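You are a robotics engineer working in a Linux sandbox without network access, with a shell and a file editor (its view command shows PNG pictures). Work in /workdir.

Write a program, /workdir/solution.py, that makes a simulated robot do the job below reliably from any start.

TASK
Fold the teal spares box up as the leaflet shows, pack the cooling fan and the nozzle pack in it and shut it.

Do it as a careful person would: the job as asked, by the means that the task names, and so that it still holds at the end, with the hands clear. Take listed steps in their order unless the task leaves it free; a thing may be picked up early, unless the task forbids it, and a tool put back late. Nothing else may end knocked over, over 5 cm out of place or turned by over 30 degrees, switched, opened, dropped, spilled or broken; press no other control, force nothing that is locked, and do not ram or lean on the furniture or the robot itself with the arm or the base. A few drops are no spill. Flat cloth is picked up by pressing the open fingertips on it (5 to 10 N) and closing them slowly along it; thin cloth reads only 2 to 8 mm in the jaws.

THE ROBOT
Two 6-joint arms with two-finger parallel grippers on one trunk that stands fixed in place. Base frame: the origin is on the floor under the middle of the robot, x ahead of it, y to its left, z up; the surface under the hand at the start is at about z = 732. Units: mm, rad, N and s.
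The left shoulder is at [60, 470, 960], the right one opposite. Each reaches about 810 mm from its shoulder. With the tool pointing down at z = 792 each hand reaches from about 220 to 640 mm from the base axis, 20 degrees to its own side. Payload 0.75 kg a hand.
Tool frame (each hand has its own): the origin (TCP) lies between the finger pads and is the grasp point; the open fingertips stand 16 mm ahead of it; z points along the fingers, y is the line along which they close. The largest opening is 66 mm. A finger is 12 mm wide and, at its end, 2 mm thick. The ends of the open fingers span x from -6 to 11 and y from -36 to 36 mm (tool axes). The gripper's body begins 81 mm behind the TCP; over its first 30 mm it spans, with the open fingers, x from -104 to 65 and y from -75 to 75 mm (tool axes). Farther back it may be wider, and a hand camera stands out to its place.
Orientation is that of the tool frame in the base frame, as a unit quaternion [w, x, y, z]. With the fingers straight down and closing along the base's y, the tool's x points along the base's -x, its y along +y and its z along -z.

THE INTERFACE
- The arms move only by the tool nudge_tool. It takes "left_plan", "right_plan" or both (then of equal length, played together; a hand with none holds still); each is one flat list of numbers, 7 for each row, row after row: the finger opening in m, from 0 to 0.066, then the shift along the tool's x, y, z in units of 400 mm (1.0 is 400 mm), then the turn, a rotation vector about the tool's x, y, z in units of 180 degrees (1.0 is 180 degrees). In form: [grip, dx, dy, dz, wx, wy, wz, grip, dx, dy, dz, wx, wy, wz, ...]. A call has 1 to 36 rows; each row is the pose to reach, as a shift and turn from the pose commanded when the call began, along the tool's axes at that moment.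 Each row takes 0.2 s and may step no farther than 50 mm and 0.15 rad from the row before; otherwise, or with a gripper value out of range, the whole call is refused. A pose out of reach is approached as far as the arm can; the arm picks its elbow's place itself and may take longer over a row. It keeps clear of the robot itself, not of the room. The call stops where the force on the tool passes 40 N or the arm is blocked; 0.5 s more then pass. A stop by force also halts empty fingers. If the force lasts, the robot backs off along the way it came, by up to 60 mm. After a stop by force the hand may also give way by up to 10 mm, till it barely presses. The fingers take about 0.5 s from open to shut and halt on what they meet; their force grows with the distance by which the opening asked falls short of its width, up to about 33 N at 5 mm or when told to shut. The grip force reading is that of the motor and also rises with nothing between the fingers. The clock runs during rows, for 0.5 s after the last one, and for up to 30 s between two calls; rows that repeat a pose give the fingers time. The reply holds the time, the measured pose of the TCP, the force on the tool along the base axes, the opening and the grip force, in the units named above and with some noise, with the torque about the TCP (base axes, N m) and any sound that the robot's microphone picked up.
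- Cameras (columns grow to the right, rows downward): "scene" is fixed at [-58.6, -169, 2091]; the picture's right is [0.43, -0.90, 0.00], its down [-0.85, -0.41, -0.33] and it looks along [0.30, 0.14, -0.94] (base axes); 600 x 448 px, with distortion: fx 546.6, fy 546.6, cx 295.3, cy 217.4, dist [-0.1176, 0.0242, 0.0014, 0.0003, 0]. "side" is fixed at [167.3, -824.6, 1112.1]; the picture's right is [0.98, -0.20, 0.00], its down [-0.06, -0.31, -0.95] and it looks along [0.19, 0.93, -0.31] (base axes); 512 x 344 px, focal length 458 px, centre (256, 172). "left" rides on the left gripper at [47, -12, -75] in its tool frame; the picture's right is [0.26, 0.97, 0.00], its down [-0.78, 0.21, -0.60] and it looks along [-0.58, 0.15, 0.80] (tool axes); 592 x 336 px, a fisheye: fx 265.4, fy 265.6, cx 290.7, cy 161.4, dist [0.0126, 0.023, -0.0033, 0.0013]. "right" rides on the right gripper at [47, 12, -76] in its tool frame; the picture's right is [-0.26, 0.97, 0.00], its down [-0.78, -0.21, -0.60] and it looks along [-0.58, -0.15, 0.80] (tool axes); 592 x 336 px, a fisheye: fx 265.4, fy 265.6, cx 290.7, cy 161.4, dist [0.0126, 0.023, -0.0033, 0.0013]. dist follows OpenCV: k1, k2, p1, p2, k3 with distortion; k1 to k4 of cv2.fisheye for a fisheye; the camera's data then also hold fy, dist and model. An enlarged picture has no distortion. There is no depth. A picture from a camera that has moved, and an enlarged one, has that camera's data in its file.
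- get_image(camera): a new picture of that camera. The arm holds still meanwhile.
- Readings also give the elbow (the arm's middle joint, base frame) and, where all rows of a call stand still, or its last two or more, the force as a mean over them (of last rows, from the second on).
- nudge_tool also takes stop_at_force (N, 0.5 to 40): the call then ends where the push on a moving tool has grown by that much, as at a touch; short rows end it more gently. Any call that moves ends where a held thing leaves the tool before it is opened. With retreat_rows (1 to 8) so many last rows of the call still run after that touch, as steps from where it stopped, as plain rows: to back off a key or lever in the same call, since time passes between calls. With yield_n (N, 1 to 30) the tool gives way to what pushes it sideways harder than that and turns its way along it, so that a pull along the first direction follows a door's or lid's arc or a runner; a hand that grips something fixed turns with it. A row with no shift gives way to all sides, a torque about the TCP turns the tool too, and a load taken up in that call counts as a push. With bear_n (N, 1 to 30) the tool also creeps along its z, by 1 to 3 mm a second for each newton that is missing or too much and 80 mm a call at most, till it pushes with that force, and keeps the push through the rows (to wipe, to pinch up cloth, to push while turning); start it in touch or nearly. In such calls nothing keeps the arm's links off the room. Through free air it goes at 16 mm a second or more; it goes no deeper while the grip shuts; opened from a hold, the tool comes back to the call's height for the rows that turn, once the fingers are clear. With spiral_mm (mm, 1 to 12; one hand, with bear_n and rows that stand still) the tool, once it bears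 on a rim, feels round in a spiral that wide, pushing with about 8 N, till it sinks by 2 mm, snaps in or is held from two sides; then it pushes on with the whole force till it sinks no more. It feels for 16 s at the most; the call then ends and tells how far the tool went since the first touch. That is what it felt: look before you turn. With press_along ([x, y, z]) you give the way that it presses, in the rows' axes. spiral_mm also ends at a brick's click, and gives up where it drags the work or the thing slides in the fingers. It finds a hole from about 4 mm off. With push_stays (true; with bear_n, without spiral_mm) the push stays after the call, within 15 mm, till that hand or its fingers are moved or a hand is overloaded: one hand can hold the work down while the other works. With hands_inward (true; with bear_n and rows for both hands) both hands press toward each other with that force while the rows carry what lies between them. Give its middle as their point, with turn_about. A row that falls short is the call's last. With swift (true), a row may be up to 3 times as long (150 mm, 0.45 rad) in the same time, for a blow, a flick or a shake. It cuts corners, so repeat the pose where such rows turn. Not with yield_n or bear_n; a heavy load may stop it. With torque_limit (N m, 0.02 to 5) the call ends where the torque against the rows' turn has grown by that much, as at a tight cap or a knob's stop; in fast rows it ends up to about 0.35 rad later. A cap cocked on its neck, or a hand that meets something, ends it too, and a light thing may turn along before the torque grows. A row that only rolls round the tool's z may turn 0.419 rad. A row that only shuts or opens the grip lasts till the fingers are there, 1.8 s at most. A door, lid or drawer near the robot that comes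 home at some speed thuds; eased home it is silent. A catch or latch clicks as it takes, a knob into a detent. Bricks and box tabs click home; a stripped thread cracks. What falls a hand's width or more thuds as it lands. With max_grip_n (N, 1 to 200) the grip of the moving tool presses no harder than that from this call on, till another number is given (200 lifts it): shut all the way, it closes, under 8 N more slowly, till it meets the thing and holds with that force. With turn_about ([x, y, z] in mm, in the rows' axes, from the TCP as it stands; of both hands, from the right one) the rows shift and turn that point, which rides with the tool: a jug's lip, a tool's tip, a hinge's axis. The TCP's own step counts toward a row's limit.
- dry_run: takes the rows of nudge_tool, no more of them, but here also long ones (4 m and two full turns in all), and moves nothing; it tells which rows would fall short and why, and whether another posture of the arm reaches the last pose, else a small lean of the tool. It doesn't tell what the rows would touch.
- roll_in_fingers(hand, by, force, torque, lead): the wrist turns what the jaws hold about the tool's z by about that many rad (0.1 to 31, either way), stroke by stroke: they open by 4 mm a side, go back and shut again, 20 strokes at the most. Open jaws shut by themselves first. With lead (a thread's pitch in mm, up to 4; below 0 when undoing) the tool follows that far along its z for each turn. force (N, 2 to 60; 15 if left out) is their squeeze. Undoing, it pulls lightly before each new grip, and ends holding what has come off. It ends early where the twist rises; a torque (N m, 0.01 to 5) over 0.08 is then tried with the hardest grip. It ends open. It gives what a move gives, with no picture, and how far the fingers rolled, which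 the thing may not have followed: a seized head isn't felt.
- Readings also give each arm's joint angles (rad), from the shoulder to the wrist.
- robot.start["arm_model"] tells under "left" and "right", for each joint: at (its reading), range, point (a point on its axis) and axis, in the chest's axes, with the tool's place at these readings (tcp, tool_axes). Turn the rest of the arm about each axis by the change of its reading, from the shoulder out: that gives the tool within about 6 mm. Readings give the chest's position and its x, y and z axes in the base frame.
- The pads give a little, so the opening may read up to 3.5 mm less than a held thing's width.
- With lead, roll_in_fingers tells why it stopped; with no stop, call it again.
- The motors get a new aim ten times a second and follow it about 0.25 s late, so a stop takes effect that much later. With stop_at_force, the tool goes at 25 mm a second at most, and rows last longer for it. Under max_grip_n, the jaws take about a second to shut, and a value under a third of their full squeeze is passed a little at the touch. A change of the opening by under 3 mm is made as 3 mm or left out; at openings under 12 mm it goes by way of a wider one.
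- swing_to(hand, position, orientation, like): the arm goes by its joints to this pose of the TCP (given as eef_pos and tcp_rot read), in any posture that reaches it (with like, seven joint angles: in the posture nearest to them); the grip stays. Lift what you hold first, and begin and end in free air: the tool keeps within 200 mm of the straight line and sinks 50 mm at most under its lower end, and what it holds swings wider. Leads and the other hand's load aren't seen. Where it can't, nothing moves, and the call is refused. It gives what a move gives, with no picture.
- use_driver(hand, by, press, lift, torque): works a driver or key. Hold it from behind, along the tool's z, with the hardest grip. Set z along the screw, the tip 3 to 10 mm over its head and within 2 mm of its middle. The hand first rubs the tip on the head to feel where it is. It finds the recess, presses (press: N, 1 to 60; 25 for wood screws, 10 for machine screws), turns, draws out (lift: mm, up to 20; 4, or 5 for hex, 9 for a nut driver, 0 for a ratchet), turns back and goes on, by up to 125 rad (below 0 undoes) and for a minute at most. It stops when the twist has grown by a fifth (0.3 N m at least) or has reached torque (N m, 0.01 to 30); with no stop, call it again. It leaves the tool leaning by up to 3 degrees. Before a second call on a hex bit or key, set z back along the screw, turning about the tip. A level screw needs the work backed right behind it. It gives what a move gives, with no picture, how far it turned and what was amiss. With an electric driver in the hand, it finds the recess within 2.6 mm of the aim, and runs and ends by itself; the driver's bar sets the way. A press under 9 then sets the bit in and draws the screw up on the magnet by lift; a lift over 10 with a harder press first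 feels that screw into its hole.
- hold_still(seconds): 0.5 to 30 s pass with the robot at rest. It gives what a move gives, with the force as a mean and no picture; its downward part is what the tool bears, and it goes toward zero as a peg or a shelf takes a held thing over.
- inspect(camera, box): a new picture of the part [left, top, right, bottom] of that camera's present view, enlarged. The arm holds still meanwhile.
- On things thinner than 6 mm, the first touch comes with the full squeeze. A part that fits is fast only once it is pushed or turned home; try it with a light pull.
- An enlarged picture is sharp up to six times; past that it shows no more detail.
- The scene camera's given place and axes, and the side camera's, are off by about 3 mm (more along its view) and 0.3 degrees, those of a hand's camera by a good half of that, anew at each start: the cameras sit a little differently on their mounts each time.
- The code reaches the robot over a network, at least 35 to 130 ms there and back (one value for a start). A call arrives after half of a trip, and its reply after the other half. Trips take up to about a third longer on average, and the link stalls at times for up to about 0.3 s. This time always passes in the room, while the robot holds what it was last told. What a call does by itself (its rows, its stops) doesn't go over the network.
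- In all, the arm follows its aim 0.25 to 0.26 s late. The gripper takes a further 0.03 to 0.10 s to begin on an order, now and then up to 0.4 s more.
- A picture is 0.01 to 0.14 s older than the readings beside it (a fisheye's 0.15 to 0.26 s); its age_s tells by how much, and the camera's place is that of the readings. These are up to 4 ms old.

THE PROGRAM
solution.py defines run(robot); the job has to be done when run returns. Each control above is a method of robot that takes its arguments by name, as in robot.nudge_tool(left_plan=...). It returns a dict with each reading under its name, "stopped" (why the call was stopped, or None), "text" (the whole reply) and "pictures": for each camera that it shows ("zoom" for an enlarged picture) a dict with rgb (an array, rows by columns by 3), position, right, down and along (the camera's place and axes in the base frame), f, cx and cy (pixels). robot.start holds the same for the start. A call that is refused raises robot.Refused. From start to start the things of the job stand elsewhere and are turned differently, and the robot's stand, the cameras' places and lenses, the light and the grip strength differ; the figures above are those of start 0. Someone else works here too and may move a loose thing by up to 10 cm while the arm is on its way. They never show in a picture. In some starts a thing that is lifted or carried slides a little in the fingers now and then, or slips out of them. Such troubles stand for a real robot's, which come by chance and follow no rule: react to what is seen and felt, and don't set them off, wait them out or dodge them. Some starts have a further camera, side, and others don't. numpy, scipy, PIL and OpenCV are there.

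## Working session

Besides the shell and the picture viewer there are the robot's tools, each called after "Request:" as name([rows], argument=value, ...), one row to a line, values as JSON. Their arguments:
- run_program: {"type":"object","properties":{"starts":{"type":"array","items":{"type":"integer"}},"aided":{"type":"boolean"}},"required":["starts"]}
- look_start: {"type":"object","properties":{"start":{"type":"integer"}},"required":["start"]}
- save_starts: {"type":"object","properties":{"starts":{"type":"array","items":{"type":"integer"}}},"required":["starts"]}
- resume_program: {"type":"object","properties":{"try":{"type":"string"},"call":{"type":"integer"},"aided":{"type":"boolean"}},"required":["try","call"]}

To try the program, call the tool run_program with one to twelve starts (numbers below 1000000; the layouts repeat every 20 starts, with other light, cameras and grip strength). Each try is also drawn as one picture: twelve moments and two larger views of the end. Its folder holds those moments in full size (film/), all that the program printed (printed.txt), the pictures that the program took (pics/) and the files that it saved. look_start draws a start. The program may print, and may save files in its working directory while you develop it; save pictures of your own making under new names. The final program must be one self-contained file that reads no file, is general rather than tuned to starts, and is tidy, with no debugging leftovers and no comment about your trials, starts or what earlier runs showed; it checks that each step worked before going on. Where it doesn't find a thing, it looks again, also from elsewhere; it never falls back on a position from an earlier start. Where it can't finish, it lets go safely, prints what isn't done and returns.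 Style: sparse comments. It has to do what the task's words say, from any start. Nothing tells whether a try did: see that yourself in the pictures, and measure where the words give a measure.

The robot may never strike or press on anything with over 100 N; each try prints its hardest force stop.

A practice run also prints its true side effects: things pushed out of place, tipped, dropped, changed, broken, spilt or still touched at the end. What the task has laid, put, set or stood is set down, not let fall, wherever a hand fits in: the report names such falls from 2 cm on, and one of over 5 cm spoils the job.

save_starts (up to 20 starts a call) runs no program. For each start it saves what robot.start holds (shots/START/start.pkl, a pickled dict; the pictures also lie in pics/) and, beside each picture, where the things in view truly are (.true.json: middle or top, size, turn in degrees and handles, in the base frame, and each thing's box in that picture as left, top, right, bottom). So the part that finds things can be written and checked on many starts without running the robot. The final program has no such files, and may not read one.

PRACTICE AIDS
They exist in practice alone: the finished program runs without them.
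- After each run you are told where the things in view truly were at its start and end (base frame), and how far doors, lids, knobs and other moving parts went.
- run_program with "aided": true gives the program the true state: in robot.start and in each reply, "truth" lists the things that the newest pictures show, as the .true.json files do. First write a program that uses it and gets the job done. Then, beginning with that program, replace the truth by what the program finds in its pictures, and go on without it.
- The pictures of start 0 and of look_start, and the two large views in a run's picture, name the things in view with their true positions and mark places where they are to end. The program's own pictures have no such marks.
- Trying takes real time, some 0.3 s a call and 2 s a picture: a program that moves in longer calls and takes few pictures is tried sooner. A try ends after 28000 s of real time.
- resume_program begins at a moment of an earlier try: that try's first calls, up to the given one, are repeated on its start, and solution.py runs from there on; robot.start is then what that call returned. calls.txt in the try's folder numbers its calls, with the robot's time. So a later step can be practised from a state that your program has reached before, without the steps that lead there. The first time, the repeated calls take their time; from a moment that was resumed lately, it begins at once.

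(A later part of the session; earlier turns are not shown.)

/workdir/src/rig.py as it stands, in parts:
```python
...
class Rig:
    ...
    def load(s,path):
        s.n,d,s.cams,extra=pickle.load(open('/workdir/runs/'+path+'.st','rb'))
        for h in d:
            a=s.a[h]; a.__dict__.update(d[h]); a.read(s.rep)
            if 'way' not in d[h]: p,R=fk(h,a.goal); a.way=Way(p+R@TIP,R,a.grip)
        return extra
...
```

```bash
cd /workdir; cat src/base0.py src/rig.py
```

```text
import numpy as np, pickle, os
from PIL import Image
from scipy.spatial.transform import Rotation as Rot
np.set_printoptions(precision=1, suppress=True, linewidth=200)
def q2R(q): return Rot.from_quat([q[1],q[2],q[3],q[0]]).as_matrix()
def R2q(R):
    q=Rot.from_matrix(R).as_quat(); return [float(q[3]),float(q[0]),float(q[1]),float(q[2])]
def rv(v): return Rot.from_rotvec(v).as_matrix()
def Rz(a): return rv([0,0,np.radians(a)])
def Ry(a): return rv([0,np.radians(a),0])
def Rx(a): return rv([np.radians(a),0,0])
DOWN=np.diag([-1.,1,-1])
class Bot:
    def __init__(s,robot):
        s.r=robot; s.last=robot.start
        s.p={h:np.array(s.last[h+'_eef_pos']) for h in ('left','right')}
        s.R={h:q2R(s.last[h+'_tcp_rot']) for h in ('left','right')}
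        s.g={h:66. for h in s.p}
        s.log=[]
    def pos(s,h): return np.array(s.last[h+'_eef_pos'])
    def rot(s,h): return q2R(s.last[h+'_tcp_rot'])
    def show(s,h,tag=''):
        print(tag,h,'cmd',s.p[h],'err',s.pos(h)-s.p[h],'rot',np.degrees(Rot.from_matrix(s.rot(h)@s.R[h].T).as_rotvec()),'F',np.array(s.last[h+'_force']),'w',s.last[h+'_width'],s.last['stopped'] or '')
    def go(s,h,p=None,R=None,g=None,step=40,**kw):
        p=s.p[h] if p is None else np.array(p,float); R=s.R[h] if R is None else R
        if g is not None: s.g[h]=g
        d=s.R[h].T@(p-s.p[h]); w=Rot.from_matrix(s.R[h].T@R).as_rotvec()
        n=int(min(36,max(1,np.ceil(np.linalg.norm(d)/step),np.ceil(np.linalg.norm(w)/0.14))))
        rows=[]
        for i in range(1,n+1): rows+= [s.g[h]/1000]+list(d*i/n/400)+list(w*i/n/np.pi)
        s.last=s.r.nudge_tool(**{h+'_plan':[float(x) for x in rows]},**kw)
        s.p[h]=p; s.R[h]=R
        return s.last
    def zoom(s,cam,box,name):
        r=s.r.inspect(camera=cam,box=[int(b) for b in box]); p=r['pictures']['zoom']
        Image.fromarray(p['rgb']).save(name+'.png'); pickle.dump((p,{k:v for k,v in {**s.last,**r}.items() if k!="pictures"},r.get('truth')),open(name+'.pkl','wb')); return p
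    def img(s,cam,name):
        r=s.r.get_image(camera=cam); p=r['pictures'][cam]
        Image.fromarray(p['rgb']).save(name+'.png'); pickle.dump((p,{k:v for k,v in {**s.last,**r}.items() if k!="pictures"},r.get('truth')),open(name+'.pkl','wb')); return p
def proj(c,P):
    P=np.atleast_2d(P)-c['position']; x,y,z=P@c['right'],P@c['down'],P@c['along']
    m=c.get('model'); d=c.get('dist')
    if m=='fisheye':
        r=np.hypot(x,y)+1e-9; t=np.arctan2(r,z); td=t*(1+d[0]*t**2+d[1]*t**4+d[2]*t**6+d[3]*t**8); a,b=x/r*td,y/r*td
    else:
        a,b=x/z,y/z
        if m=='radial':
            r2=a*a+b*b; k=1+d[0]*r2+d[1]*r2**2+d[4]*r2**3
            a,b=a*k+2*d[2]*a*b+d[3]*(r2+2*a*a), b*k+d[2]*(r2+2*b*b)+2*d[3]*a*b
    return np.stack([c['cx']+c['f']*a,c['cy']+c.get('fy',c['f'])*b],-1)
def zbox(c,P,half):
    u=proj(c,P)[0]; z=(np.array(P)-c['position'])@c['along']; hw=half*c['f']/z; H,W=c['rgb'].shape[:2]; hh=hw*H/W
    u=[np.clip(u[0],hw,W-hw),np.clip(u[1],hh,H-hh)]
    return [u[0]-hw,u[1]-hh,u[0]+hw,u[1]+hh]

SIDE={'left':-1,'right':1}
UP,UPOFF,FORE,HAND=305.85,0.19595,300.0,199.7
LIM=np.array([[-3.054,3.054],[-1.815,1.2217],[0.035,3.107],[-3.054,3.054],[-1.8326,2.199],[-3.054,3.054]])
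CT=np.array([[0,0,1.],[0,1,0],[-1,0,0]])
def rx(a): c,s=np.cos(a),np.sin(a); return np.array([[1,0,0],[0,c,-s],[0,s,c]])
def ry(a): c,s=np.cos(a),np.sin(a); return np.array([[c,0,s],[0,1,0],[-s,0,c]])
def rz(a): c,s=np.cos(a),np.sin(a); return np.array([[c,-s,0],[s,c,0],[0,0,1]])
def shoulder(h): return np.array([60.,-470*SIDE[h],960])
def fk(h,q,full=False):
    s=SIDE[h]; A=rz(s*q[0]); e=shoulder(h)+A@ry(q[1]+UPOFF)@[0,0,UP]
    F=A@ry(q[1]+q[2]-np.pi/2); w=e+F[:,0]*FORE
    R=F@rx(s*q[3])@ry(q[4])@rx(s*q[5])@CT
    if full: return w+R[:,2]*HAND,R,e,w,F
    return w+R[:,2]*HAND,R
def ik(h,p,R,ref=None):
    s=SIDE[h]; w=np.asarray(p)-R[:,2]*HAND-shoulder(h)
    az=np.arctan2(w[1],w[0]); r=np.hypot(w[0],w[1]); d=np.hypot(r,w[2])
    if d>UP+FORE-0.01: return None
    a=np.arccos(np.clip((UP*UP+d*d-FORE*FORE)/(2*UP*d),-1,1)); e=np.arccos(np.clip((UP*UP+FORE*FORE-d*d)/(2*UP*FORE),-1,1))
    q1=np.arctan2(r,w[2])-a-UPOFF; q2=np.pi-e+UPOFF
    M=(rz(az)@ry(q1+q2-np.pi/2)).T@R@CT.T
    q4=np.arccos(np.clip(M[0,0],-1,1)); q3=np.arctan2(M[1,0],-M[2,0]); q5=np.arctan2(M[0,1],M[0,2])
    c=[np.array([s*az,q1,q2,s*q3,q4,s*q5])]
    if ref is not None:
        wr=lambda x:(x+np.pi)%(2*np.pi)-np.pi
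        c.append(np.array([s*az,q1,q2,wr(s*q3+np.pi),-q4,wr(s*q5+np.pi)]))
        c.sort(key=lambda q:np.abs(q-ref).sum())
    return c[0]
def okq(q,m=0.03): return q is not None and np.all(q>LIM[:,0]+m) and np.all(q<LIM[:,1]-m)
def joints(rep,h): return np.array(rep[h+'_joint angles'])[[0,1,3,4,5,6]]
def aim(az,pitch,roll=0): return Rz(az)@Ry(pitch)@Rx(roll)@CT
from boxm import *
import re
from scipy.optimize import least_squares
FRIC=np.radians([0.13,1.2,0.36,0.1,0.12,0.2])
STIFF=np.array([170,420,230,25,52,10.])
TIP=np.array([2.5,0,16.]); Z=np.array([0,0,1.]); FLIP=np.array([1.,-1,1])
def sag(h,q):
    p,R,e,w,_=fk(h,q,True); sh=shoulder(h); a=rz(SIDE[h]*q[0])[:,0]
    m=[(0.8,sh+(e-sh)*0.68),(1.1,e+(w-e)*0.55),(1.1,w+R[:,2]*80)]
    return np.radians([0,0.135*9.81e-3*sum(k*(c-sh)@a for k,c in m),0.07*9.81e-3*sum(k*(c-e)@a for k,c in m[1:]),0,0,0])
def give(h,q,F,pt):
    p,R,e,w,Fm=fk(h,q,True); s=SIDE[h]; sh=shoulder(h); A=rz(s*q[0])
    axes=np.array([[0,0,s],A[:,1],A[:,1],s*Fm[:,0],(Fm@rx(s*q[3]))[:,1],s*R[:,2]])
    return np.cross(axes,p+R@pt-np.array([sh,sh,e,w,w,w]))@F/1000/STIFF
def rotvec(R): return Rot.from_matrix(R).as_rotvec()
class Unreachable(Exception): pass
class Stopped(Exception): pass
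class Way:
    """Tool point pt at p, tool axes R, opening grip, force f on what it touches."""
    def __init__(s,p,R,grip,f=(0,0,0),pt=TIP):
        s.p,s.R,s.grip,s.f,s.pt=np.array(p,float),R,grip,np.array(f,float),np.array(pt,float)
        if np.linalg.det(R)<0: s.R,s.pt=R*FLIP,s.pt*FLIP
    def but(s,d=(0,0,0),grip=None,f=(0,0,0)): return Way(s.p+d,s.R,s.grip if grip is None else grip,f,s.pt)
    def tcp(s): return s.p-s.R@s.pt
    def toward(s,o,k):
        mix=lambda a,b:a+(b-a)*k
        return Way(mix(s.p,o.p),s.R@rv(rotvec(s.R.T@o.R)*k),mix(s.grip,o.grip),mix(s.f,o.f),mix(s.pt,o.pt))
class Arm:
    def __init__(s,h,rep):
        s.h=h; s.off=np.zeros(6); s.mount=np.zeros(6); s.sgn=np.zeros(6); s.bias=np.zeros(6); s.read(rep); s.settle(66.)
    def read(s,rep):
        h=s.h
        if h+'_eef_pos' not in rep: return
        s.rq=joints(rep,h); s.rp=np.array(rep[h+'_eef_pos']); s.rR=q2R(rep[h+'_tcp_rot'])
        s.force=np.array(rep[h+'_force']); s.width=rep[h+'_width']; s.update()
    def update(s):
        s.q=s.rq+s.off; p,s.R=fk(s.h,s.q); s.p=p+s.rp-fk(s.h,s.rq)[0]; s.tip=s.p+s.R@TIP
    def settle(s,grip):
        s.cp,s.cR,s.goal=s.rp,s.rR,s.q; s.way=Way(s.tip,s.R,grip)
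    def error(s): return s.p+s.R@s.way.pt-s.way.p
class Rig:
    def __init__(s,robot):
        s.r=robot; s.rep=robot.start; s.a={h:Arm(h,s.rep) for h in SIDE}; s.n=0; s.truth=s.rep.get('truth'); s.cams=s.rep.get('pictures')
    def take(s,rep):
        s.rep=rep; s.n+=1; s.truth=rep.get('truth',s.truth)
        for a in s.a.values(): a.read(rep)
        return rep
    def swing(s,a,w):
        q=ik(a.h,w.tcp(),w.R)-a.off; cp,cR=fk(a.h,q)
        s.take(s.r.swing_to(hand=a.h,position=cp.tolist(),orientation=R2q(cR),like=np.insert(q,2,0).tolist())); a.settle(a.way.grip); a.cp,a.cR,a.bias=cp,cR,np.zeros(6)
    def trace(s,plans,speed,turn,hold):
        ways={a:[a.way]+list(w) for a,w in plans.items()}; m=max(map(len,ways.values())); T=np.full(m-1,1e-3)
        for v in ways.values():
            v+=[v[-1]]*(m-len(v))
            for k,(x,y) in enumerate(zip(v,v[1:])):
                T[k]=max(T[k],np.linalg.norm(y.tcp()+y.R@TIP-x.tcp()-x.R@TIP)/speed,np.degrees(np.linalg.norm(rotvec(x.R.T@y.R)))/turn,abs(y.grip-x.grip)/100,np.linalg.norm(y.f-x.f)/25)
        n=int(np.ceil(T.sum()/0.2)); cum=np.r_[0,np.cumsum(T)]; out={}
        for a,v in ways.items():
            q=a.goal; sg=a.sgn; edge=a.q+give(a.h,q,a.way.f,a.way.pt); out[a]=[]
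            for t in np.r_[np.arange(1,n+1)/n,np.ones(hold)]*cum[-1]:
                k=min(np.searchsorted(cum,t-1e-9)-1,m-2); w=v[k].toward(v[k+1],(t-cum[k])/T[k]); q=ik(a.h,w.tcp(),w.R,q)
                if q is None or not okq(q-a.off,0.02): raise Unreachable(f'{a.h} hand cannot reach {w.p.round()} {q}')
                qv=q+give(a.h,q,w.f,w.pt); mv=np.abs(qv-edge)>0.0012; sg=np.where(mv,np.sign(qv-edge),sg); edge=np.where(mv,qv,edge)
                out[a].append((q,sg,w,qv))
        return out
    def move(s,plans,speed=100.,turn=30.,hold=1,**kw):
        tr=s.trace(plans,speed,turn,hold); n=len(next(iter(tr.values()))); k=0
        while k<n:
            rows={a:[] for a in tr}; prev={a:(a.cp,a.cR) for a in tr}; steps=[]
            while k<n:
                tg={a:fk(a.h,L[k][3]-a.off-sag(a.h,L[k][0])+a.bias+FRIC*L[k][1]) for a,L in tr.items()}
                sub=int(max(np.ceil(max(np.linalg.norm(tg[a][0]-prev[a][0])/48,np.linalg.norm(rotvec(prev[a][1].T@tg[a][1]))/0.145,1e-6)) for a in tr))
                if len(steps)+sub>36: break
                for a in tr:
                    r=rotvec(prev[a][1].T@tg[a][1])
                    for f in np.arange(1,sub+1)/sub:
                        p=prev[a][0]+(tg[a][0]-prev[a][0])*f; R=prev[a][1]@rv(r*f)
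                        rows[a]+=[np.clip(tr[a][k][2].grip,0,66)/1000,*(a.cR.T@(p-a.cp)/400),*(rotvec(a.cR.T@R)/np.pi)]
                    prev[a]=tg[a]
                steps+=[k]*sub; k+=1
            rep=s.take(s.r.nudge_tool(**{a.h+'_plan':[float(x) for x in v] for a,v in rows.items()},**kw))
            for a in tr: (a.cp,a.cR),(a.goal,a.sgn,a.way)=prev[a],tr[a][k-1][:3]
            note=[l for l in rep['text'].split('\n') if not l.startswith(('left_','right_','clock','chest','left joints','right joints','stops so'))]
            if note: print('NOTE',s.n,note)
            if not rep['stopped'] and 'now the measured' not in rep['text']: continue
            for a in s.a.values(): a.cp,a.cR,a.bias=a.rp,a.rR,sag(a.h,a.q)
            row=re.search(r'row (\d+)',rep['stopped'] or '')
            if not row or 'left the tool' not in rep['stopped']:
                for a in s.a.values(): a.settle(a.way.grip)
                raise Stopped(rep['stopped'] or 'a pose was out of reach')
            k=min(steps[min(int(row[1]),len(steps))-1]+1,n-1)
            for a in s.a.values(): tr.setdefault(a,[(a.goal,a.sgn,a.way,a.goal+give(a.h,a.goal,a.way.f,a.way.pt))]*n)
    def go(s,a,*way,**kw): return s.move({a:way},**kw)
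    def wait(s,t): s.take(s.r.hold_still(seconds=t))
    def pic(s,cam,name=None):
        p=s.take(s.r.get_image(camera=cam))['pictures'][cam]
        if name: s.keep(p,name)
        return p
    def zoom(s,cam,P,half,name=None):
        p=s.take(s.r.inspect(camera=cam,box=[int(x) for x in zbox(s.cams[cam],P,half)]))['pictures']['zoom']
        if name: s.keep(p,name)
        return p
    def keep(s,p,name):
        Image.fromarray(p['rgb']).save(name+'.png'); pickle.dump((p,{h:(a.q,a.width,a.mount,a.off) for h,a in s.a.items()},s.truth),open(name+'.pkl','wb'))
    def save(s,name,**extra):
        pickle.dump((s.n,{h:a.__dict__ for h,a in s.a.items()},s.cams,extra),open(name+'.st','wb')); print('SAVED',name,s.n)
    def load(s,path):
        s.n,d,s.cams,extra=pickle.load(open('/workdir/runs/'+path+'.st','rb'))
        for h in d:
            a=s.a[h]; a.__dict__.update(d[h]); a.read(s.rep)
            if 'way' not in d[h]: p,R=fk(h,a.goal); a.way=Way(p+R@TIP,R,a.grip)
        return extra
class Frame:
    def __init__(s,c,M): s.c,s.M=np.array(c,float),M
    def P(s,u,v,z): return s.c+s.M@[u,v,z]
    def sub(s,c=(0,0,0),M=np.eye(3)): return Frame(s.P(*c),s.M@M)
    def way(s,p,R,grip,f=(0,0,0),pt=TIP): return Way(s.P(*p),s.M@R,grip,s.M@f,pt)
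    def local(s,P): return s.M.T@(P-s.c)
```

```bash
cd /workdir; cat src/ops.py src/front.py
```

```text
from rig import *
from itertools import product
def cs(a): return np.cos(np.radians(a)),np.sin(np.radians(a))
HEEL=(8.5,0,16)
BULK=np.array([(x,y,z) for x,y,z in product((-25,25),(-75,75),(-81,-104))]+[(65,y,-85) for y in (-25,25)]+[(-108,y,-110) for y in (-24,24)]+[(x,y,-45) for x in (-25,25) for y in (-59,59)])
def pad(s,g): return (8.5,s*g/2,16)
def ease(arm,ways):
    """How far a path stays from the arm's limits, its straight wrist and the robot's own plate; about degrees."""
    m=20.
    for w in ways+[a.toward(b,k) for a,b in zip(ways,ways[1:]) if np.abs(a.R-b.R).max()>0.2 for k in (.25,.5,.75)]:
        p=w.tcp(); slack=UP+FORE-np.linalg.norm(p-w.R[:,2]*HAND-shoulder(arm.h))
        if slack<1: return (slack-12)/2-10
        q=ik(arm.h,p,w.R); b=BULK@w.R.T+p
        m=min(m,(slack-12)/2,np.degrees(q[4])-14,np.degrees(min((q-LIM[:,0]).min(),(LIM[:,1]-q).min()))-4,(np.maximum(b[:,0]-178,b[:,2]-833).min()-18)/2)
    return m
class Job:
    def __init__(s,g,mirror=False):
        s.g=g; s.m=-1 if mirror else 1; s.F,s.B=(g.a['right'],g.a['left']) if mirror else (g.a['left'],g.a['right']); s.ang={}; s.chosen=[]
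    def frame(s,x,y,yaw): return Frame([x,s.m*y,TABLE],np.diag([1.,s.m,1])@Rz(yaw))
    def look(s,tag=''):
        pose,ang=truth_state(s.g.truth)
        if s.m<0: ang={(k.translate(str.maketrans('lr','rl'))[0]+k[1:] if k[1:] in ('side','bear','fear','wing') else k):v for k,v in ang.items()}
        s.pose=np.array([pose[0],s.m*pose[1],pose[2]%360 if s.m>0 else (180-pose[2])%360]); s.box=s.frame(*s.pose); s.ang.update(ang)
        if tag: s.tell(tag)
    def tell(s,tag):
        T={t['name']:t for t in s.g.truth}; L=s.box.M.T; last=getattr(s,'told',{}); s.told=dict(s.ang); i=lambda v:np.round(v).astype(int)
        print(tag,s.g.n,s.pose,T.get('teal spares box',{}).get('tilt') or '',{k:round(v) for k,v in s.ang.items() if abs(v-last.get(k,0))>1},'F',i(L@s.F.error()),i(L@s.F.force),'B',i(L@s.B.error()),i(L@s.B.force))
    def choose(s,arm,path,*ranges):
        """The parameters, each range with its favourite first, at which the arm plays the path with most ease."""
        score=lambda o:min(ease(arm,path(*o)),5)-0.04*sum(abs(x-r[0]) for x,r in zip(o,ranges))
        o=max(product(*ranges),key=score); s.chosen.append((arm.h[0],o,round(float(ease(arm,path(*o))),1))); return o
    def rise(s,a,h=70):
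        w=a.way; s.g.go(a,w.but(),w.but(Z*h),speed=100)
    def press(s,a,fr,u,v,azs,pitches,grip=60,force=15,over=70):
        at=lambda az,pitch:fr.way((u,v,3.5),aim(az,pitch),grip,pt=HEEL); w=at(*s.choose(a,lambda *o:[at(*o),at(*o).but(Z*over)],azs,pitches))
        s.g.go(a,w.but(Z*over),speed=180,turn=45); s.g.go(a,w.but(Z*12),w,w,w.but(f=-Z*force),speed=60)
    def drag(s,goal,vF,vB):
        g=s.g; spec={s.F:(vF,(125,110,140,95)),s.B:(vB,(-100,-85,-115,-70))}; frs=[s.frame(*(s.pose+(np.array(goal)-s.pose)*k)) for k in np.linspace(0,1,5)]; P={}
        for a,(v,azs) in spec.items():
            path=lambda az,pitch:[fr.way((0,v,3.5),aim(az,pitch),20,pt=HEEL) for fr in frs]; P[a]=path(*s.choose(a,path,azs,(60,50,42,70,80)))
        g.move({a:[p[0].but(Z*60)] for a,p in P.items()},speed=180,turn=45); g.move({a:[p[0].but(Z*12),p[0],p[0],p[0].but(f=-Z*7)] for a,p in P.items()},speed=60)
        f={a:-Z*7+3*(p[-1].p-p[0].p)/max(np.linalg.norm(p[-1].p-p[0].p),5) for a,p in P.items()}
        g.move({a:[w.but(f=f[a]) for w in p] for a,p in P.items()},speed=60,turn=20,hold=2); s.look('dragged')
        g.move({a:[a.way.but(f=-Z*5),a.way.but(),a.way.but(Z*40)] for a in spec})
    def fold_side(s,name,top=141):
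        g=s.g; near=name=='rside'; hold,work=(s.B,s.F) if near else (s.F,s.B); K=Rz(180*near); pt=pad(-1,66); v=10; f=s.box.sub(M=K)
        tool=lambda ramp:Ry(ramp)@aim(-90,pitch)
        def lift(a,n=9):
            c,sn=cs(a); return f.way((-86.5-53*c,v,1.5+53*sn),tool(-8+a/2),66,n*np.array([c,0,-sn])+(min(a/10,2)-(a==0))*np.array([sn,0,c]),pt)
        def arc(a,n=3,r=44):
            c,sn=cs(a); E=np.array([-86.5-53*c-1.5*sn,v+np.interp(a,(40,120),(0,25)),1.5+53*sn-1.5*c]); d=np.array([0.34,0,-0.94]) if a<70 else np.array([c,0,-sn])
            return f.way(E+d*min(53-r,3+a/4),tool(-15),66,n*min(a/60,1)*np.array([sn,0,c])+np.interp(a,(20,50),(5,0))*np.array([c,0,-sn]),pt)
        def path(p):
            nonlocal pitch; pitch=p; return [lift(0).but(Z*50-7*f.M[:,0]),arc(0).but(-7*f.M[:,0]),arc(60),arc(top),arc(70).but(Z*50)]
        pitch,=s.choose(work,path,(62,55,70,48,78))
        s.press(hold,f,20,-20,(100,90,110,120),(52,47,58)); s.look('hold')
        for k in range(3):
            f=s.box.sub(M=K)
            if s.ang.get(name,0)>4: break
            w=f.way((-146,v,1.5),tool(-8),66,pt=pt)
            g.go(work,w.but(Z*(50 if k==0 else 15)),speed=180,turn=45); g.go(work,w,w.but(f=-2*Z),speed=60)
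            g.go(work,lift(0),speed=20); g.go(work,*[lift(a) for a in np.linspace(0,32,7)],speed=50,hold=0); s.look('lift')
            g.go(work,f.way((-148,v,30),tool(-8),66,pt=pt),speed=80); s.look('rest')
        f=s.box.sub(M=K)
        w=f.way((-146,v,1.5),tool(-15),66,pt=pt); g.go(work,w.but(Z*20),w,w.but(f=-1*Z),speed=60); g.go(work,arc(6),speed=25); s.look('tuck')
        g.go(work,*[arc(a) for a in np.linspace(6,top,14)],speed=45); s.look('top'); g.wait(8); s.look('held')
        g.go(work,*[arc(a,0) for a in np.linspace(top,68,6)],speed=70); s.rise(work,50); s.rise(hold); s.look('rest')
    def fold_ears(s,back,gap=18):
        g=s.g; work,hold=(s.B,s.F) if back else (s.F,s.B); sv=-1 if back else 1
        s.press(hold,s.box.sub(M=Rz(180*back)),0,106,(-90,-80,-100),(60,52,68,76),grip=60,force=14,over=80)
        for su in (1,-1):
            s.look(); f=s.box.sub(M=np.diag([su,sv,1.])).sub((-86.5,-68.3,0))
            def path(pitch,steep,lean):
                O=lambda u,v,z=9,grip=66:f.way((u,v,z),Ry(-7)@aim(90,pitch),grip,pt=(7,grip/2,16))
                I=lambda u,v,az,grip,z=11:f.way((u,v,z),Ry(lean)@aim(az,steep),grip,pt=(2.5,-grip/2,16))
                return [O(-22,-42,75),O(-22,-42,25),O(-8,-43),O(4,-44),O(20,-40),O(33,-28,9,52),O(41,-10,10,46),O(42,2,11,46),O(38,-30,11,46),O(34,-56,12,46),I(24,-54,88,56),I(27,-36,88,56),I(37,-18,88,58),I(41,0,85,58),I(41,8,84,50),
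                        I(39,20,84,42),I(31,31,85,34),I(gap-1.5,38,86,gap),I(30,31,85,34),I(40,16,85,46),I(42,-10,85,58),I(42,-12,85,62,80)]
            p=path(*s.choose(work,path,(62,56,68,50,75,82),(66,60,72,54,80),(0,4,8)))
            g.go(work,p[0],speed=180,turn=45); g.go(work,*p[1:8],speed=70); s.look('c'); g.go(work,*p[8:11],speed=90); s.look('d'); g.go(work,*p[11:15],speed=60); s.look('e'); g.go(work,*p[15:18],speed=40); s.look('swept')
            g.wait(7); s.look('held')
            g.go(work,*p[18:],speed=60); s.look('rest')
        s.rise(hold,80)
from ops import *
class Front(Job):
    def raise_front(s):
        g=s.g; hold,work=s.B,s.F; box=s.box; f=box.sub((-10,0,0),Rz(90)).sub((-71.6,0,1.5))
        grab=lambda b,grip,z=24,push=0:b.sub((-86.5,18,1.5),Ry(2)).way((0,0,z),aim(-90,62),grip,(0,0,-push))
        tilted=box.sub((0,71.6,4),Rx(-11)).sub((0,-71.6,0))
        at=lambda x,z,push=(0,0,0),pitch=42:f.way((x,0,z),aim(0,pitch),24,push)
        def arc(a,n=1.5):
            c,sn=cs(a); r=np.interp(a,(30,75),(90,100)); return at(-r*c,r*sn,min(a/30,1)*n*np.array([sn,0,c]))
        g.move({hold:[grab(box,40,90)],work:[at(-135,70)]},speed=180,turn=45); g.move({hold:[grab(box,40)],work:[at(-135,9)]},speed=80)
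        g.go(hold,grab(box,0),hold=4); s.look('grabbed'); print(hold.width)
        g.go(hold,grab(tilted,0),speed=40,turn=15); s.look('tilted'); g.pic(work.h,'l1')
        g.go(work,at(-97,9),speed=60); s.look('under')
        g.go(hold,grab(box,0),grab(box,0,push=8),speed=40,turn=15); s.look('down')
        for a0,a1 in ((6,55),(55,86)):
            g.go(work,*[arc(a) for a in np.linspace(a0,a1,6)],speed=60); s.look('arc')
        for x,z,p in ((8,96,42),(18,87,42),(26,73,44),(27,58,48),(24,45,52)):
            g.go(work,at(x,z,(1,0,-2),p),speed=40); s.look('over')
        g.zoom('scene',s.box.c,130,'l2'); g.pic(hold.h,'l3'); g.wait(6)
        g.go(work,at(20,70,pitch=46),at(-5,95),at(-50,110),speed=60); s.look('rest')
    def lock_front(s):
        g=s.g; hold,work=s.B,s.F; f=s.box.sub((8,0,0),Rz(90)).sub((-71.6,0,1.5))
        lead=lambda x,z,ramp,grip=44,push=(0,0,0):f.way((x,0,z),Ry(ramp)@aim(90,62-ramp/3),grip,push,(5,-grip/2-1,16))
        both=lambda z,ramp,grip,x=-1.5:f.way((x,0,z),Ry(ramp)@aim(90,62-ramp/3),grip,pt=(5,grip/2,16))
        g.go(work,lead(-60,110,-25),lead(-50,76,-25),speed=150,turn=45)
        g.go(work,lead(-20,76,-25),lead(5,76,-25),lead(22,72,-22),lead(30,62,-20),speed=50); s.look('over')
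        g.go(work,both(38,-16,42),both(20,-6,42),speed=40); s.look('down')
        g.go(work,both(6,0,42),speed=30,hold=3); s.look('deep')
        g.go(work,both(6,0,34),both(9,0,26),speed=15,hold=3); s.look('near'); g.save('near')
        g.go(work,both(9,0,18).but(grip=0),hold=6); s.look('pinch'); print(work.width)
        for r in (-5,-10):
            g.go(work,both(9,r,14).but(grip=0),turn=10,hold=4); s.look('roll'); print(work.width)
        g.go(work,both(9,0,10).but(grip=0),turn=10,hold=4); s.look('back'); print(work.width); g.pic(hold.h,'m3')
        g.go(work,both(9,0,10).but(grip=26),hold=4); s.look('open'); g.go(work,both(80,0,26,-8)); s.look('end')
```

```bash
cd /workdir; cat src/boxm.py src/geo.py src/dev.py src/dry.py
```

```text
from base0 import *
import cv2
TABLE=732.; TH=3.
def _sym(p): return p+[(-u,v) for u,v in p[::-1]]
def _mir(p): return [(-u,v) for u,v in p[::-1]]
_side=[(86.5,-68.8),(139.4,-68.8),(139.4,68.8),(86.5,68.8)]
_bear=[(90,68.3),(137.8,68.3),(137.8,108.3),(128.2,128.1),(90,128.1)]
_fear=[(u,-v) for u,v in _bear[::-1]]
_wing=[(82,131.2),(90.9,133),(100.2,138.6),(109.2,149),(117.9,163),(126.5,180.3),(126.5,233.3),(82,250.5)]
# name: parent, pivot (u, v), axis (u, v), outline in the flat blank (anticlockwise)
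PANELS={
 'base':(None,None,None,_sym([(86.5,-71.6),(86.5,71.6)])),
 'rside':('base',(86.5,0),(0,-1),_side),
 'lside':('base',(-86.5,0),(0,1),_mir(_side)),
 'rbear':('rside',(113,68.3),(1,0),_bear),
 'lbear':('lside',(-113,68.3),(1,0),_mir(_bear)),
 'rfear':('rside',(113,-68.3),(-1,0),_fear),
 'lfear':('lside',(-113,-68.3),(-1,0),_mir(_fear)),
 'front':('base',(0,-71.6),(-1,0),_sym([(88,-124.6),(88,-77),(86.5,-71.6)])),
 'top':('front',(0,-124.6),(-1,0),_sym([(84,-131.3),(84,-124.6)])),
 'inner':('top',(0,-131.3),(-1,0),_sym([(30.3,-182.7),(32,-185.7),(63,-185.7),(64.8,-182.7),(80.7,-182.7),(83.8,-131.3)])),
 'back':('base',(0,71.6),(1,0),_sym([(86.5,71.6),(86.5,124.6)])),
 'lid':('back',(0,124.6),(1,0),_sym([(82.6,124.6),(82.6,257.6)])),
 'rwing':('lid',(82,191),(0,-1),_wing),
 'lwing':('lid',(-82,191),(0,1),_mir(_wing)),
 'flap':('lid',(0,257.6),(1,0),_sym([(77,257.6),(65.3,302)])),
}
TN={'rside':'right side','lside':'left side','rbear':'right back ear','lbear':'left back ear','rfear':'right front ear','lfear':'left front ear','front':'front wall','top':'wall top','inner':'inner wall','back':'back wall','lid':'lid','rwing':'right lid wing','lwing':'left lid wing','flap':'lid flap'}
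def frames(ang):
    """Pose (R, t) of each panel: flat (u, v, height over the mid-plane) -> box frame."""
    F={'base':(np.eye(3),np.array([0,0,TH/2]))}
    for n,(par,piv,ax,_) in PANELS.items():
        if par is None: continue
        R0,t0=F[par]; a=np.radians(ang.get(n,0.)); R=rv(np.array([ax[0],ax[1],0.])*a); p=np.array([piv[0],piv[1],0.])
        F[n]=(R0@R,t0+R0@(p-R@p))
    return F
CEN={'base':(0,0),'back':(0,98.2),'front':(0,-98.2),'inner':(0,-157.4),'lbear':(-113,97.6),'rbear':(113,97.6),'lfear':(-113,-97.6),'rfear':(113,-97.6),'lwing':(-102.1,194.5),'rwing':(102.1,194.5),'lside':(-113.1,0),'rside':(113.1,0),'lid':(0,191.2),'flap':(0,279.6),'top':(0,-128.1)}
def truth_state(tr):
    T={t['name']:t for t in tr}
    ang={k:T['teal spares box '+v]['now'] for k,v in TN.items() if 'teal spares box '+v in T}
    F=frames(ang); A=[];B=[]
    if 'teal spares box' in T: A.append([0,0,1.5]); B.append(T['teal spares box']['centre'])
    for k,v in TN.items():
        t=T.get('teal spares box '+v)
        if t is None: continue
        par=PANELS[k][0]; ok=True; q=par
        while q!='base':
            ok&= q in ang; q=PANELS[q][0]
        if not ok: continue
        A.append(F[k][0]@[*CEN[k],0]+F[k][1]); B.append(t['centre'])
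        if 'ear' not in k: A.append(F[par][0]@[*PANELS[k][1],0]+F[par][1]); B.append(t['pivot'])
    A=np.array(A,float);B=np.array(B,float)
    if len(A)<3: return None,ang
    a=A[:,:2]-A[:,:2].mean(0); b=B[:,:2]-B[:,:2].mean(0)
    yaw=np.arctan2((a[:,0]*b[:,1]-a[:,1]*b[:,0]).sum(),(a*b).sum())
    c=B.mean(0)-rz(yaw)@A.mean(0)
    return np.array([c[0],c[1],np.degrees(yaw)]),ang
def flat_edges(step=4.):
    S=4; m=np.zeros((520*S,320*S),np.uint8)
    for n,(_,_,_,pl) in PANELS.items():
        cv2.fillPoly(m,[np.round((np.array(pl)+[160,200])*S*16).astype(np.int32)],1,shift=4)
    P=[];N=[]
    for n,(_,_,_,pl) in PANELS.items():
        pl=np.array(pl,float)
        for a,b in zip(pl,np.roll(pl,-1,0)):
            L=np.linalg.norm(b-a)
            if L<7: continue
            d=(b-a)/L; nr=np.array([d[1],-d[0]])
            for s in np.arange(2.5,L-2.4,step):
                p=a+d*s
                if all(m[int((p[1]+nr[1]*k+200)*S),int((p[0]+nr[0]*k+160)*S)]==0 for k in (1.5,3,5,8)): P.append(p);N.append(nr)
    return np.array(P),np.array(N)
def tealness(rgb):
    f=cv2.GaussianBlur(rgb.astype(np.float32),(0,0),0.7)
    return (f[...,1]-f[...,0])/(cv2.GaussianBlur(f.sum(2),(0,0),1.0)/3+12)
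def moved(c,x):
    R=rv(x[3:]); d=dict(c); d['position']=c['position']+x[:3]
    for k in ('right','down','along'): d[k]=R@c[k]
    return d
def samp(im,q):
    q=q.astype(np.float32); return cv2.remap(im,q[...,0],q[...,1],cv2.INTER_LINEAR,borderMode=cv2.BORDER_CONSTANT,borderValue=np.nan)
def fit_cam(c,pose,x0=None,dbg=None):
    from scipy.optimize import least_squares
    P,N=flat_edges(3); R=Rz(pose[2]); W=np.c_[P,np.full(len(P),TH)]@R.T+[pose[0],pose[1],TABLE]; N=np.c_[N,0*N[:,0]]@R.T
    T=tealness(c['rgb']); g=cv2.GaussianBlur(c['rgb'][...,0].astype(np.float32),(0,0),0.7); x=np.zeros(6) if x0 is None else x0
    lin=c['rgb'][...,1].astype(np.float32)-c['rgb'][...,0]
    hi=np.percentile(T[T>0.2],50)
    for rad in (40,30,20,12,6,4,3):
        cc=moved(c,x); u=proj(cc,W); t=proj(cc,W+np.cross([0,0,1],N))-u; n=np.c_[t[:,1],-t[:,0]]; n*=np.sign(((proj(cc,W+N)-u)*n).sum(1))[:,None]; n/=np.linalg.norm(n,axis=1)[:,None]
        s=np.arange(-rad-3,rad+3.01,0.5); q=u[:,None]+n[:,None]*s[None,:,None]
        v=samp(T,q); r=samp(g,q); d=np.nan_to_num(v[:,:-4]-v[:,4:]); 
        ok=(v[:,:-12]>hi*0.6)&(v[:,12:]<0.0)&(r[:,12:]>r[:,:-12]*1.5); d=d[:,4:-4]*ok
        k=np.argmax(d*(1-0.3*np.abs(s[6:-6])/rad),1); i=np.arange(len(k)); good=d[i,k]>hi*0.25
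        k=k+6; j=np.clip(k[:,None]+np.arange(-7,8),0,len(s)-1); L=np.nan_to_num(samp(lin,q))[i[:,None],j]
        a,b=L[:,:2].mean(1),L[:,-2:].mean(1); fr=np.clip((L-b[:,None])/np.maximum(a-b,1)[:,None],-0.1,1.1)
        off=s[k]+0.5*(fr.sum(1)-7.5); tgt=u+n*off[:,None]
        f=lambda x: np.r_[((proj(moved(c,x),W[good])-tgt[good])*n[good]).sum(1),x[:3]/30*rad/3,x[3:]/0.1*rad/3]
        x=least_squares(f,x,loss='cauchy',f_scale=max(0.5,rad/5),x_scale=[1,1,1,.005,.005,.005]).x
    e=f(x)[:-6]
    if dbg is not None:
        im=cv2.resize(c['rgb'],None,fx=2,fy=2); 
        for a,gd in zip(proj(moved(c,x),W),good): cv2.circle(im,(int(a[0]*2+1),int(a[1]*2+1)),1,(255,0,0) if gd else (255,255,0),-1)
        Image.fromarray(im).save(dbg)
    return x,(np.abs(e)<1).sum(),np.median(np.abs(e))
from boxm import *
from scipy.spatial import ConvexHull
import itertools
def _bx(x,y,z): return np.array(list(itertools.product(x,y,z)),float)
def hand_parts(h,g):
    s=SIDE[h]; P={}
    for k in (-1,1):
        f=np.r_[_bx((-3,8),(g/2,g/2+2.5),(16,)),_bx((-24,26),(g/2+3,g/2+26),(-45,))]; P['f%d'%k]=f*[1,k,1]
        P['r%d'%k]=_bx((-24,26),(g/2+3,g/2+26),(-45,-81))*[1,k,1]
    P['bar']=_bx((-25,25),(-75,75),(-81,-104))
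    P['cam']=np.r_[_bx((44,65),(s*3,s*25),(-74,-97))]
    P['stalk']=_bx((20,55),(s*5,s*23),(-85,-105))
    P['blk']=np.r_[_bx((-104,),(-24,24),(-98,-122)),_bx((-60,),(-24,24),(-85,-140)),_bx((-25,),(-24,24),(-104,-140))]
    P['mot']=_bx((-30,30),(-32,32),(-104,-225))
    return P
def draw(im,c,V,col,sc=1):
    H=ConvexHull(V); u=proj(c,V)*sc
    for i,sim in enumerate(H.simplices):
        for j,nb in enumerate(H.neighbors[i]):
            if nb>i and H.equations[i,:3]@H.equations[nb,:3]<0.999:
                a,b=np.delete(sim,j); cv2.line(im,tuple(np.round(u[a]*16).astype(int)),tuple(np.round(u[b]*16).astype(int)),col,1,cv2.LINE_AA,4)
from rig import *
from geo import hand_parts, draw
from scipy.spatial import ConvexHull
_c={}
def _solid(V,step=12):
    H=ConvexHull(V); pts=[V]
    for t in H.simplices:
        for a,b in ((0,1),(1,2),(0,2)):
            n=int(np.linalg.norm(V[t[a]]-V[t[b]])/step)+1; pts.append(V[t[a]]+(V[t[b]]-V[t[a]])*np.linspace(0,1,n+1)[:,None])
    return np.unique(np.round(np.vstack(pts),1),axis=0),np.unique(np.round(H.equations,4),axis=0)
def hand(h,g):
    k=(h,round(g/2))
    if k not in _c: _c[k]={n:_solid(V) for n,V in hand_parts(h,g).items()}
    return _c[k]
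def body(h,q,g):
    p,R,e,w,F=fk(h,q,True); o={}
    for n,(P,E) in hand(h,g).items(): N=E[:,:3]@R.T; o[n]=(P@R.T+p,np.c_[N,E[:,3]-N@p])
    if 'arm' not in _c: _c['arm']=_solid(np.array([(x,y,z) for x in (-300,20) for y in (-30,30) for z in (-28,28)],float),25)
    P,E=_c['arm']; N=E[:,:3]@F.T; o['arm']=(P@F.T+w,np.c_[N,E[:,3]-N@w])
    return o
def gap(A,B):
    best=(1e9,'')
    for n,(P,E) in A.items():
        for m,(Q,G) in B.items():
            if np.max(np.r_[P.min(0)-Q.max(0),Q.min(0)-P.max(0)])>min(best[0],60): continue
            d=min((P@G[:,:3].T+G[:,3]).max(1).min(),(Q@E[:,:3].T+E[:,3]).max(1).min())
            if d<best[0]: best=(d,n+'-'+m)
    return best
def boxbody(fr,ang):
    F=frames(ang); o={}
    for n,(_,_,_,pl) in PANELS.items():
        if n not in _c: _c[n]=_solid(np.array([(u,v,z) for u,v in pl for z in (-1.5,1.5)],float),6)
        P,E=_c[n]; R=fr.M@F[n][0]; t=fr.P(*F[n][1]); N=E[:,:3]@R.T; o[n]=(P@R.T+t,np.c_[N,E[:,3]-N@t])
    return o
def check(g,tr,tag='',box=None):
    n=len(next(iter(tr.values()))); w={}
    def up(k,v,what=''):
        if v<w.get(k,(1e9,))[0]: w[k]=(v,what)
    for k in sorted({*range(0,n,2),n-1}):
        bd={}
        for a in g.a.values():
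            q,gr=(tr[a][k][0],tr[a][k][2].grip) if a in tr else (a.goal,a.way.grip); bd[a.h]=b=body(a.h,q,max(gr,0))
            if a not in tr: continue
            up('reach',UP+FORE-np.linalg.norm(fk(a.h,q,True)[3]-shoulder(a.h)),a.h); mm=np.minimum(q-LIM[:,0],LIM[:,1]-q); up('lim',np.degrees(mm.min()),f'j{mm.argmin()}'); up('q5',np.degrees(abs(q[4])))
            for nm,(P,E) in b.items():
                up('plate',np.maximum(P[:,0]-178,P[:,2]-833).min(),nm)
                up('leaf',((595-P[:,0])*0.82+(P[:,2]-732)*0.57).min(),nm)
                if nm[0]!='f': up('table',P[:,2].min()-732,nm)
            if box is not None: up('box',*gap({n:v for n,v in b.items() if n[0]!='f'},box))
        up('hands',*gap(bd['left'],bd['right']))
    lim=dict(reach=15,lim=5,q5=15,plate=20,leaf=15,table=15,hands=15,box=6)
    bad={k:f'{v[0]:.0f} {v[1]}' for k,v in w.items() if v[0]<lim[k]}
    if bad: print('TIGHT',tag,bad)
    return w
class Checked(Rig):
    tag=''; boxstate=None
    def trace(s,*a):
        import traceback
        tr=super().trace(*a); f=[x for x in traceback.extract_stack() if any(k in x.filename for k in ('ops','front','lid','pack','job')) or 'solution' in x.filename or 'tmp' in x.filename][-1]
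        check(s,tr,f'{f.name}:{f.lineno}',boxbody(*s.boxstate()) if s.boxstate else None); return tr
class Dry(Checked):
    def __init__(s):
        st=pickle.load(open('/workdir/shots/12/start.pkl','rb'))
        class R: start=st
        super().__init__(R); s.time=0; s.shots=[]
    def place(s,a,q):
        a.rq=q; a.rp,a.rR=fk(a.h,q); a.update(); a.goal=q
    def swing(s,a,w): s.place(a,ik(a.h,w.tcp(),w.R)); a.way=w
    def move(s,plans,speed=100.,turn=30.,hold=1,**kw):
        tr=s.trace(plans,speed,turn,hold)
        for a,L in tr.items(): s.place(a,L[-1][0]); a.way=L[-1][2]; a.width=a.way.grip
        s.time+=len(L)*0.2+0.6; return True
    def wait(s,t): s.time+=t
    def pic(s,*a,**k): pass
    def zoom(s,*a,**k): pass
    def save(s,*a,**k): pass
def sketch(g,fr,ang,size=420,scale=1.0):
    out=[]
    for right,up in (((0,-1,0),(1,0,0)),((0,-1,0),(0,0,1)),((1,0,0),(0,0,1))):
        r=fr.M@Rz(180)@np.array(right,float); u=fr.M@Rz(180)@np.array(up,float); al=np.cross(u,r); c0=fr.P(0,30,90)
        c=dict(position=c0-al*1e5,right=r,down=-u,along=al,f=1e5*scale,cx=size/2,cy=size/2); im=np.full((size,size,3),255,np.uint8); F=frames(ang)
        for n,(_,_,_,pl) in PANELS.items():
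            V=np.array([(a,b,z) for a,b in pl for z in (-1.5,1.5)]); draw(im,c,(V@F[n][0].T+F[n][1])@fr.M.T+fr.c,(0,150,130))
        for a in g.a.values():
            p,R=fk(a.h,a.goal)
            for V in hand_parts(a.h,max(a.way.grip,0)).values(): draw(im,c,V@R.T+p,(220,0,0) if a.h=='left' else (0,0,220))
        out.append(im)
    return np.hstack(out)
from dev import *; from ops import *
def dry(base):
    class DJ(base):
        snap=(); ims=[]; draw={}; cur='x'
        def look(s,tag=''):
            s.box=s.frame(*s.pose)
            if tag=='rest': s.ang[s.cur]=7
            if tag in s.snap: s.ims.append(sketch(s.g,s.box,s.draw))
    return DJ
```

```bash
cd /workdir; ls runs/033_start12 runs/033_start12/pics; cat runs/033_start12/printed.txt; python3 - <<'E'
import pickle,json
p,d,t=pickle.load(open('runs/033_start12/m2.pkl','rb'))
for x in t:
    if any(k in x['name'] for k in ('inner','top','front wall','flap')) or x['name']=='teal spares box': print(json.dumps(x))
E
```

```text
runs/033_start12:
calls.txt
film
film.png
m2.pkl
m2.png
p.st
pics
printed.txt
solution.py

runs/033_start12/pics:
181_zoom.json
181_zoom.png
192_right.json
192_right.png
start 140 [409.4  21.6 158.7]  {'rside': 90, 'lside': 91, 'rbear': 96, 'lbear': 94, 'rfear': 90, 'front': 89, 'top': 96, 'inner': 64} F [-3  0  2] [-2  1 10] B [-1  4  0] [ 0  2 14]
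pinch 141 8.5 19.3 [90.0, 69.6, 110.4] [2.8 1.7 9.9] [ 4.3  6.6 -5.7]
SAVED p 141
grip12 142 8.5 19.0 [90.0, 69.7, 110.4] [ 2.5  0.9 10.3] [ 2.8  5.9 -6.3]
grip8 143 8.5 18.7 [90.0, 69.7, 110.4] [ 2.1  1.7 11.4] [ 0.2  1.4 -5.5]
grip5 144 8.5 18.4 [90.0, 69.7, 110.4] [ 2.1  1.8 11.7] [-0.7  2.5 -6. ]
grip3 145 8.5 18.7 [90.0, 69.7, 110.4] [ 2.1  1.8 12. ] [-0.2  2.4 -5.9]
grip2 146 8.5 19.1 [90.0, 69.7, 110.4] [ 2.2  1.8 12.3] [ 0.1  0.9 -6.2]
down 147 8.5 18.7 [90.0, 69.7, 110.4] [2.2 1.7 9.4] [-5.5 -8.9  8. ]
down 148 8.5 19.2 [90.0, 69.7, 110.4] [2.2 2.1 9.3] [-5.9 -9.2 11.8]
down 149 8.5 18.4 [90.0, 69.7, 110.4] [2.4 3.3 9.2] [ -6.5 -10.4  15.3]
open 151 26.5 0.1 [89.7, 69.9, 106.7] [3.8 1.5 4.3] [-0.2  0.8 -2.8]
{"name": "teal spares box", "centre": [408.0, 22.0, 733.0], "size": [173.0, 143.0, 3.0], "yaw": 159.0, "tilt": 0, "foot_top_z": [732.0, 735.0]}
{"name": "teal spares box front wall", "centre": [433.0, 89.0, 760.0], "moves": "turns", "axis": [0.94, -0.35, 0.0], "pivot": [433.0, 89.0, 733.0], "now": 90.0, "shut_open": [90.0, 0.0]}
{"name": "teal spares box inner wall", "centre": [431.0, 83.0, 763.0], "handles": [[431.0, 83.0, 745.0]], "moves": "turns", "axis": [0.94, -0.35, 0.0], "pivot": [431.0, 83.0, 789.0], "now": 110.4, "shut_open": [90.0, 0.0]}
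{"name": "teal spares box wall top", "centre": [432.0, 86.0, 788.0], "moves": "turns", "axis": [0.94, -0.35, 0.0], "pivot": [433.0, 89.0, 786.0], "now": 69.7, "shut_open": [90.0, 0.0]}
```

```bash
cd /workdir; ls v | tail -30; ls pics | head; cat runs/033_start12/calls.txt | tail -15 | cut -c1-200; cat mont.py
```

```text
a.png
b.png
leaf.png
leafb.png
rect.png
rect_raw.png
sc0.png
sc12.png
sc18.png
sc6.png
137 276.8 s nudge_tool
138 278.2 s nudge_tool
139 279.9 s nudge_tool
140 279.9 s inspect
141 283.0 s nudge_tool
142 285.8 s nudge_tool
143 288.6 s nudge_tool
144 291.5 s nudge_tool
145 294.3 s nudge_tool
146 297.2 s nudge_tool
147 299.6 s nudge_tool
148 302.0 s nudge_tool
149 304.4 s nudge_tool
150 304.5 s get_image
151 307.3 s nudge_tool
import sys
from PIL import Image, ImageDraw
def mont(files,cols,out,scale=1.0):
    ims=[Image.open(f).convert('RGB') for f in files]
    w=max(i.size[0] for i in ims); h=max(i.size[1] for i in ims)
    M=Image.new('RGB',(w*cols,h*((len(ims)+cols-1)//cols)))
    for j,i in enumerate(ims):
        d=ImageDraw.Draw(i); d.text((3,3),files[j].split('/')[-1][:-4],fill=(255,255,0),stroke_width=1,stroke_fill=(0,0,0))
        M.paste(i,(w*(j%cols),h*(j//cols)))
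    if scale!=1: M=M.resize((int(M.size[0]*scale),int(M.size[1]*scale)),Image.LANCZOS)
    M.save(out)
if __name__=='__main__':
    mont(sys.argv[4:],int(sys.argv[2]),sys.argv[1],float(sys.argv[3]))
```

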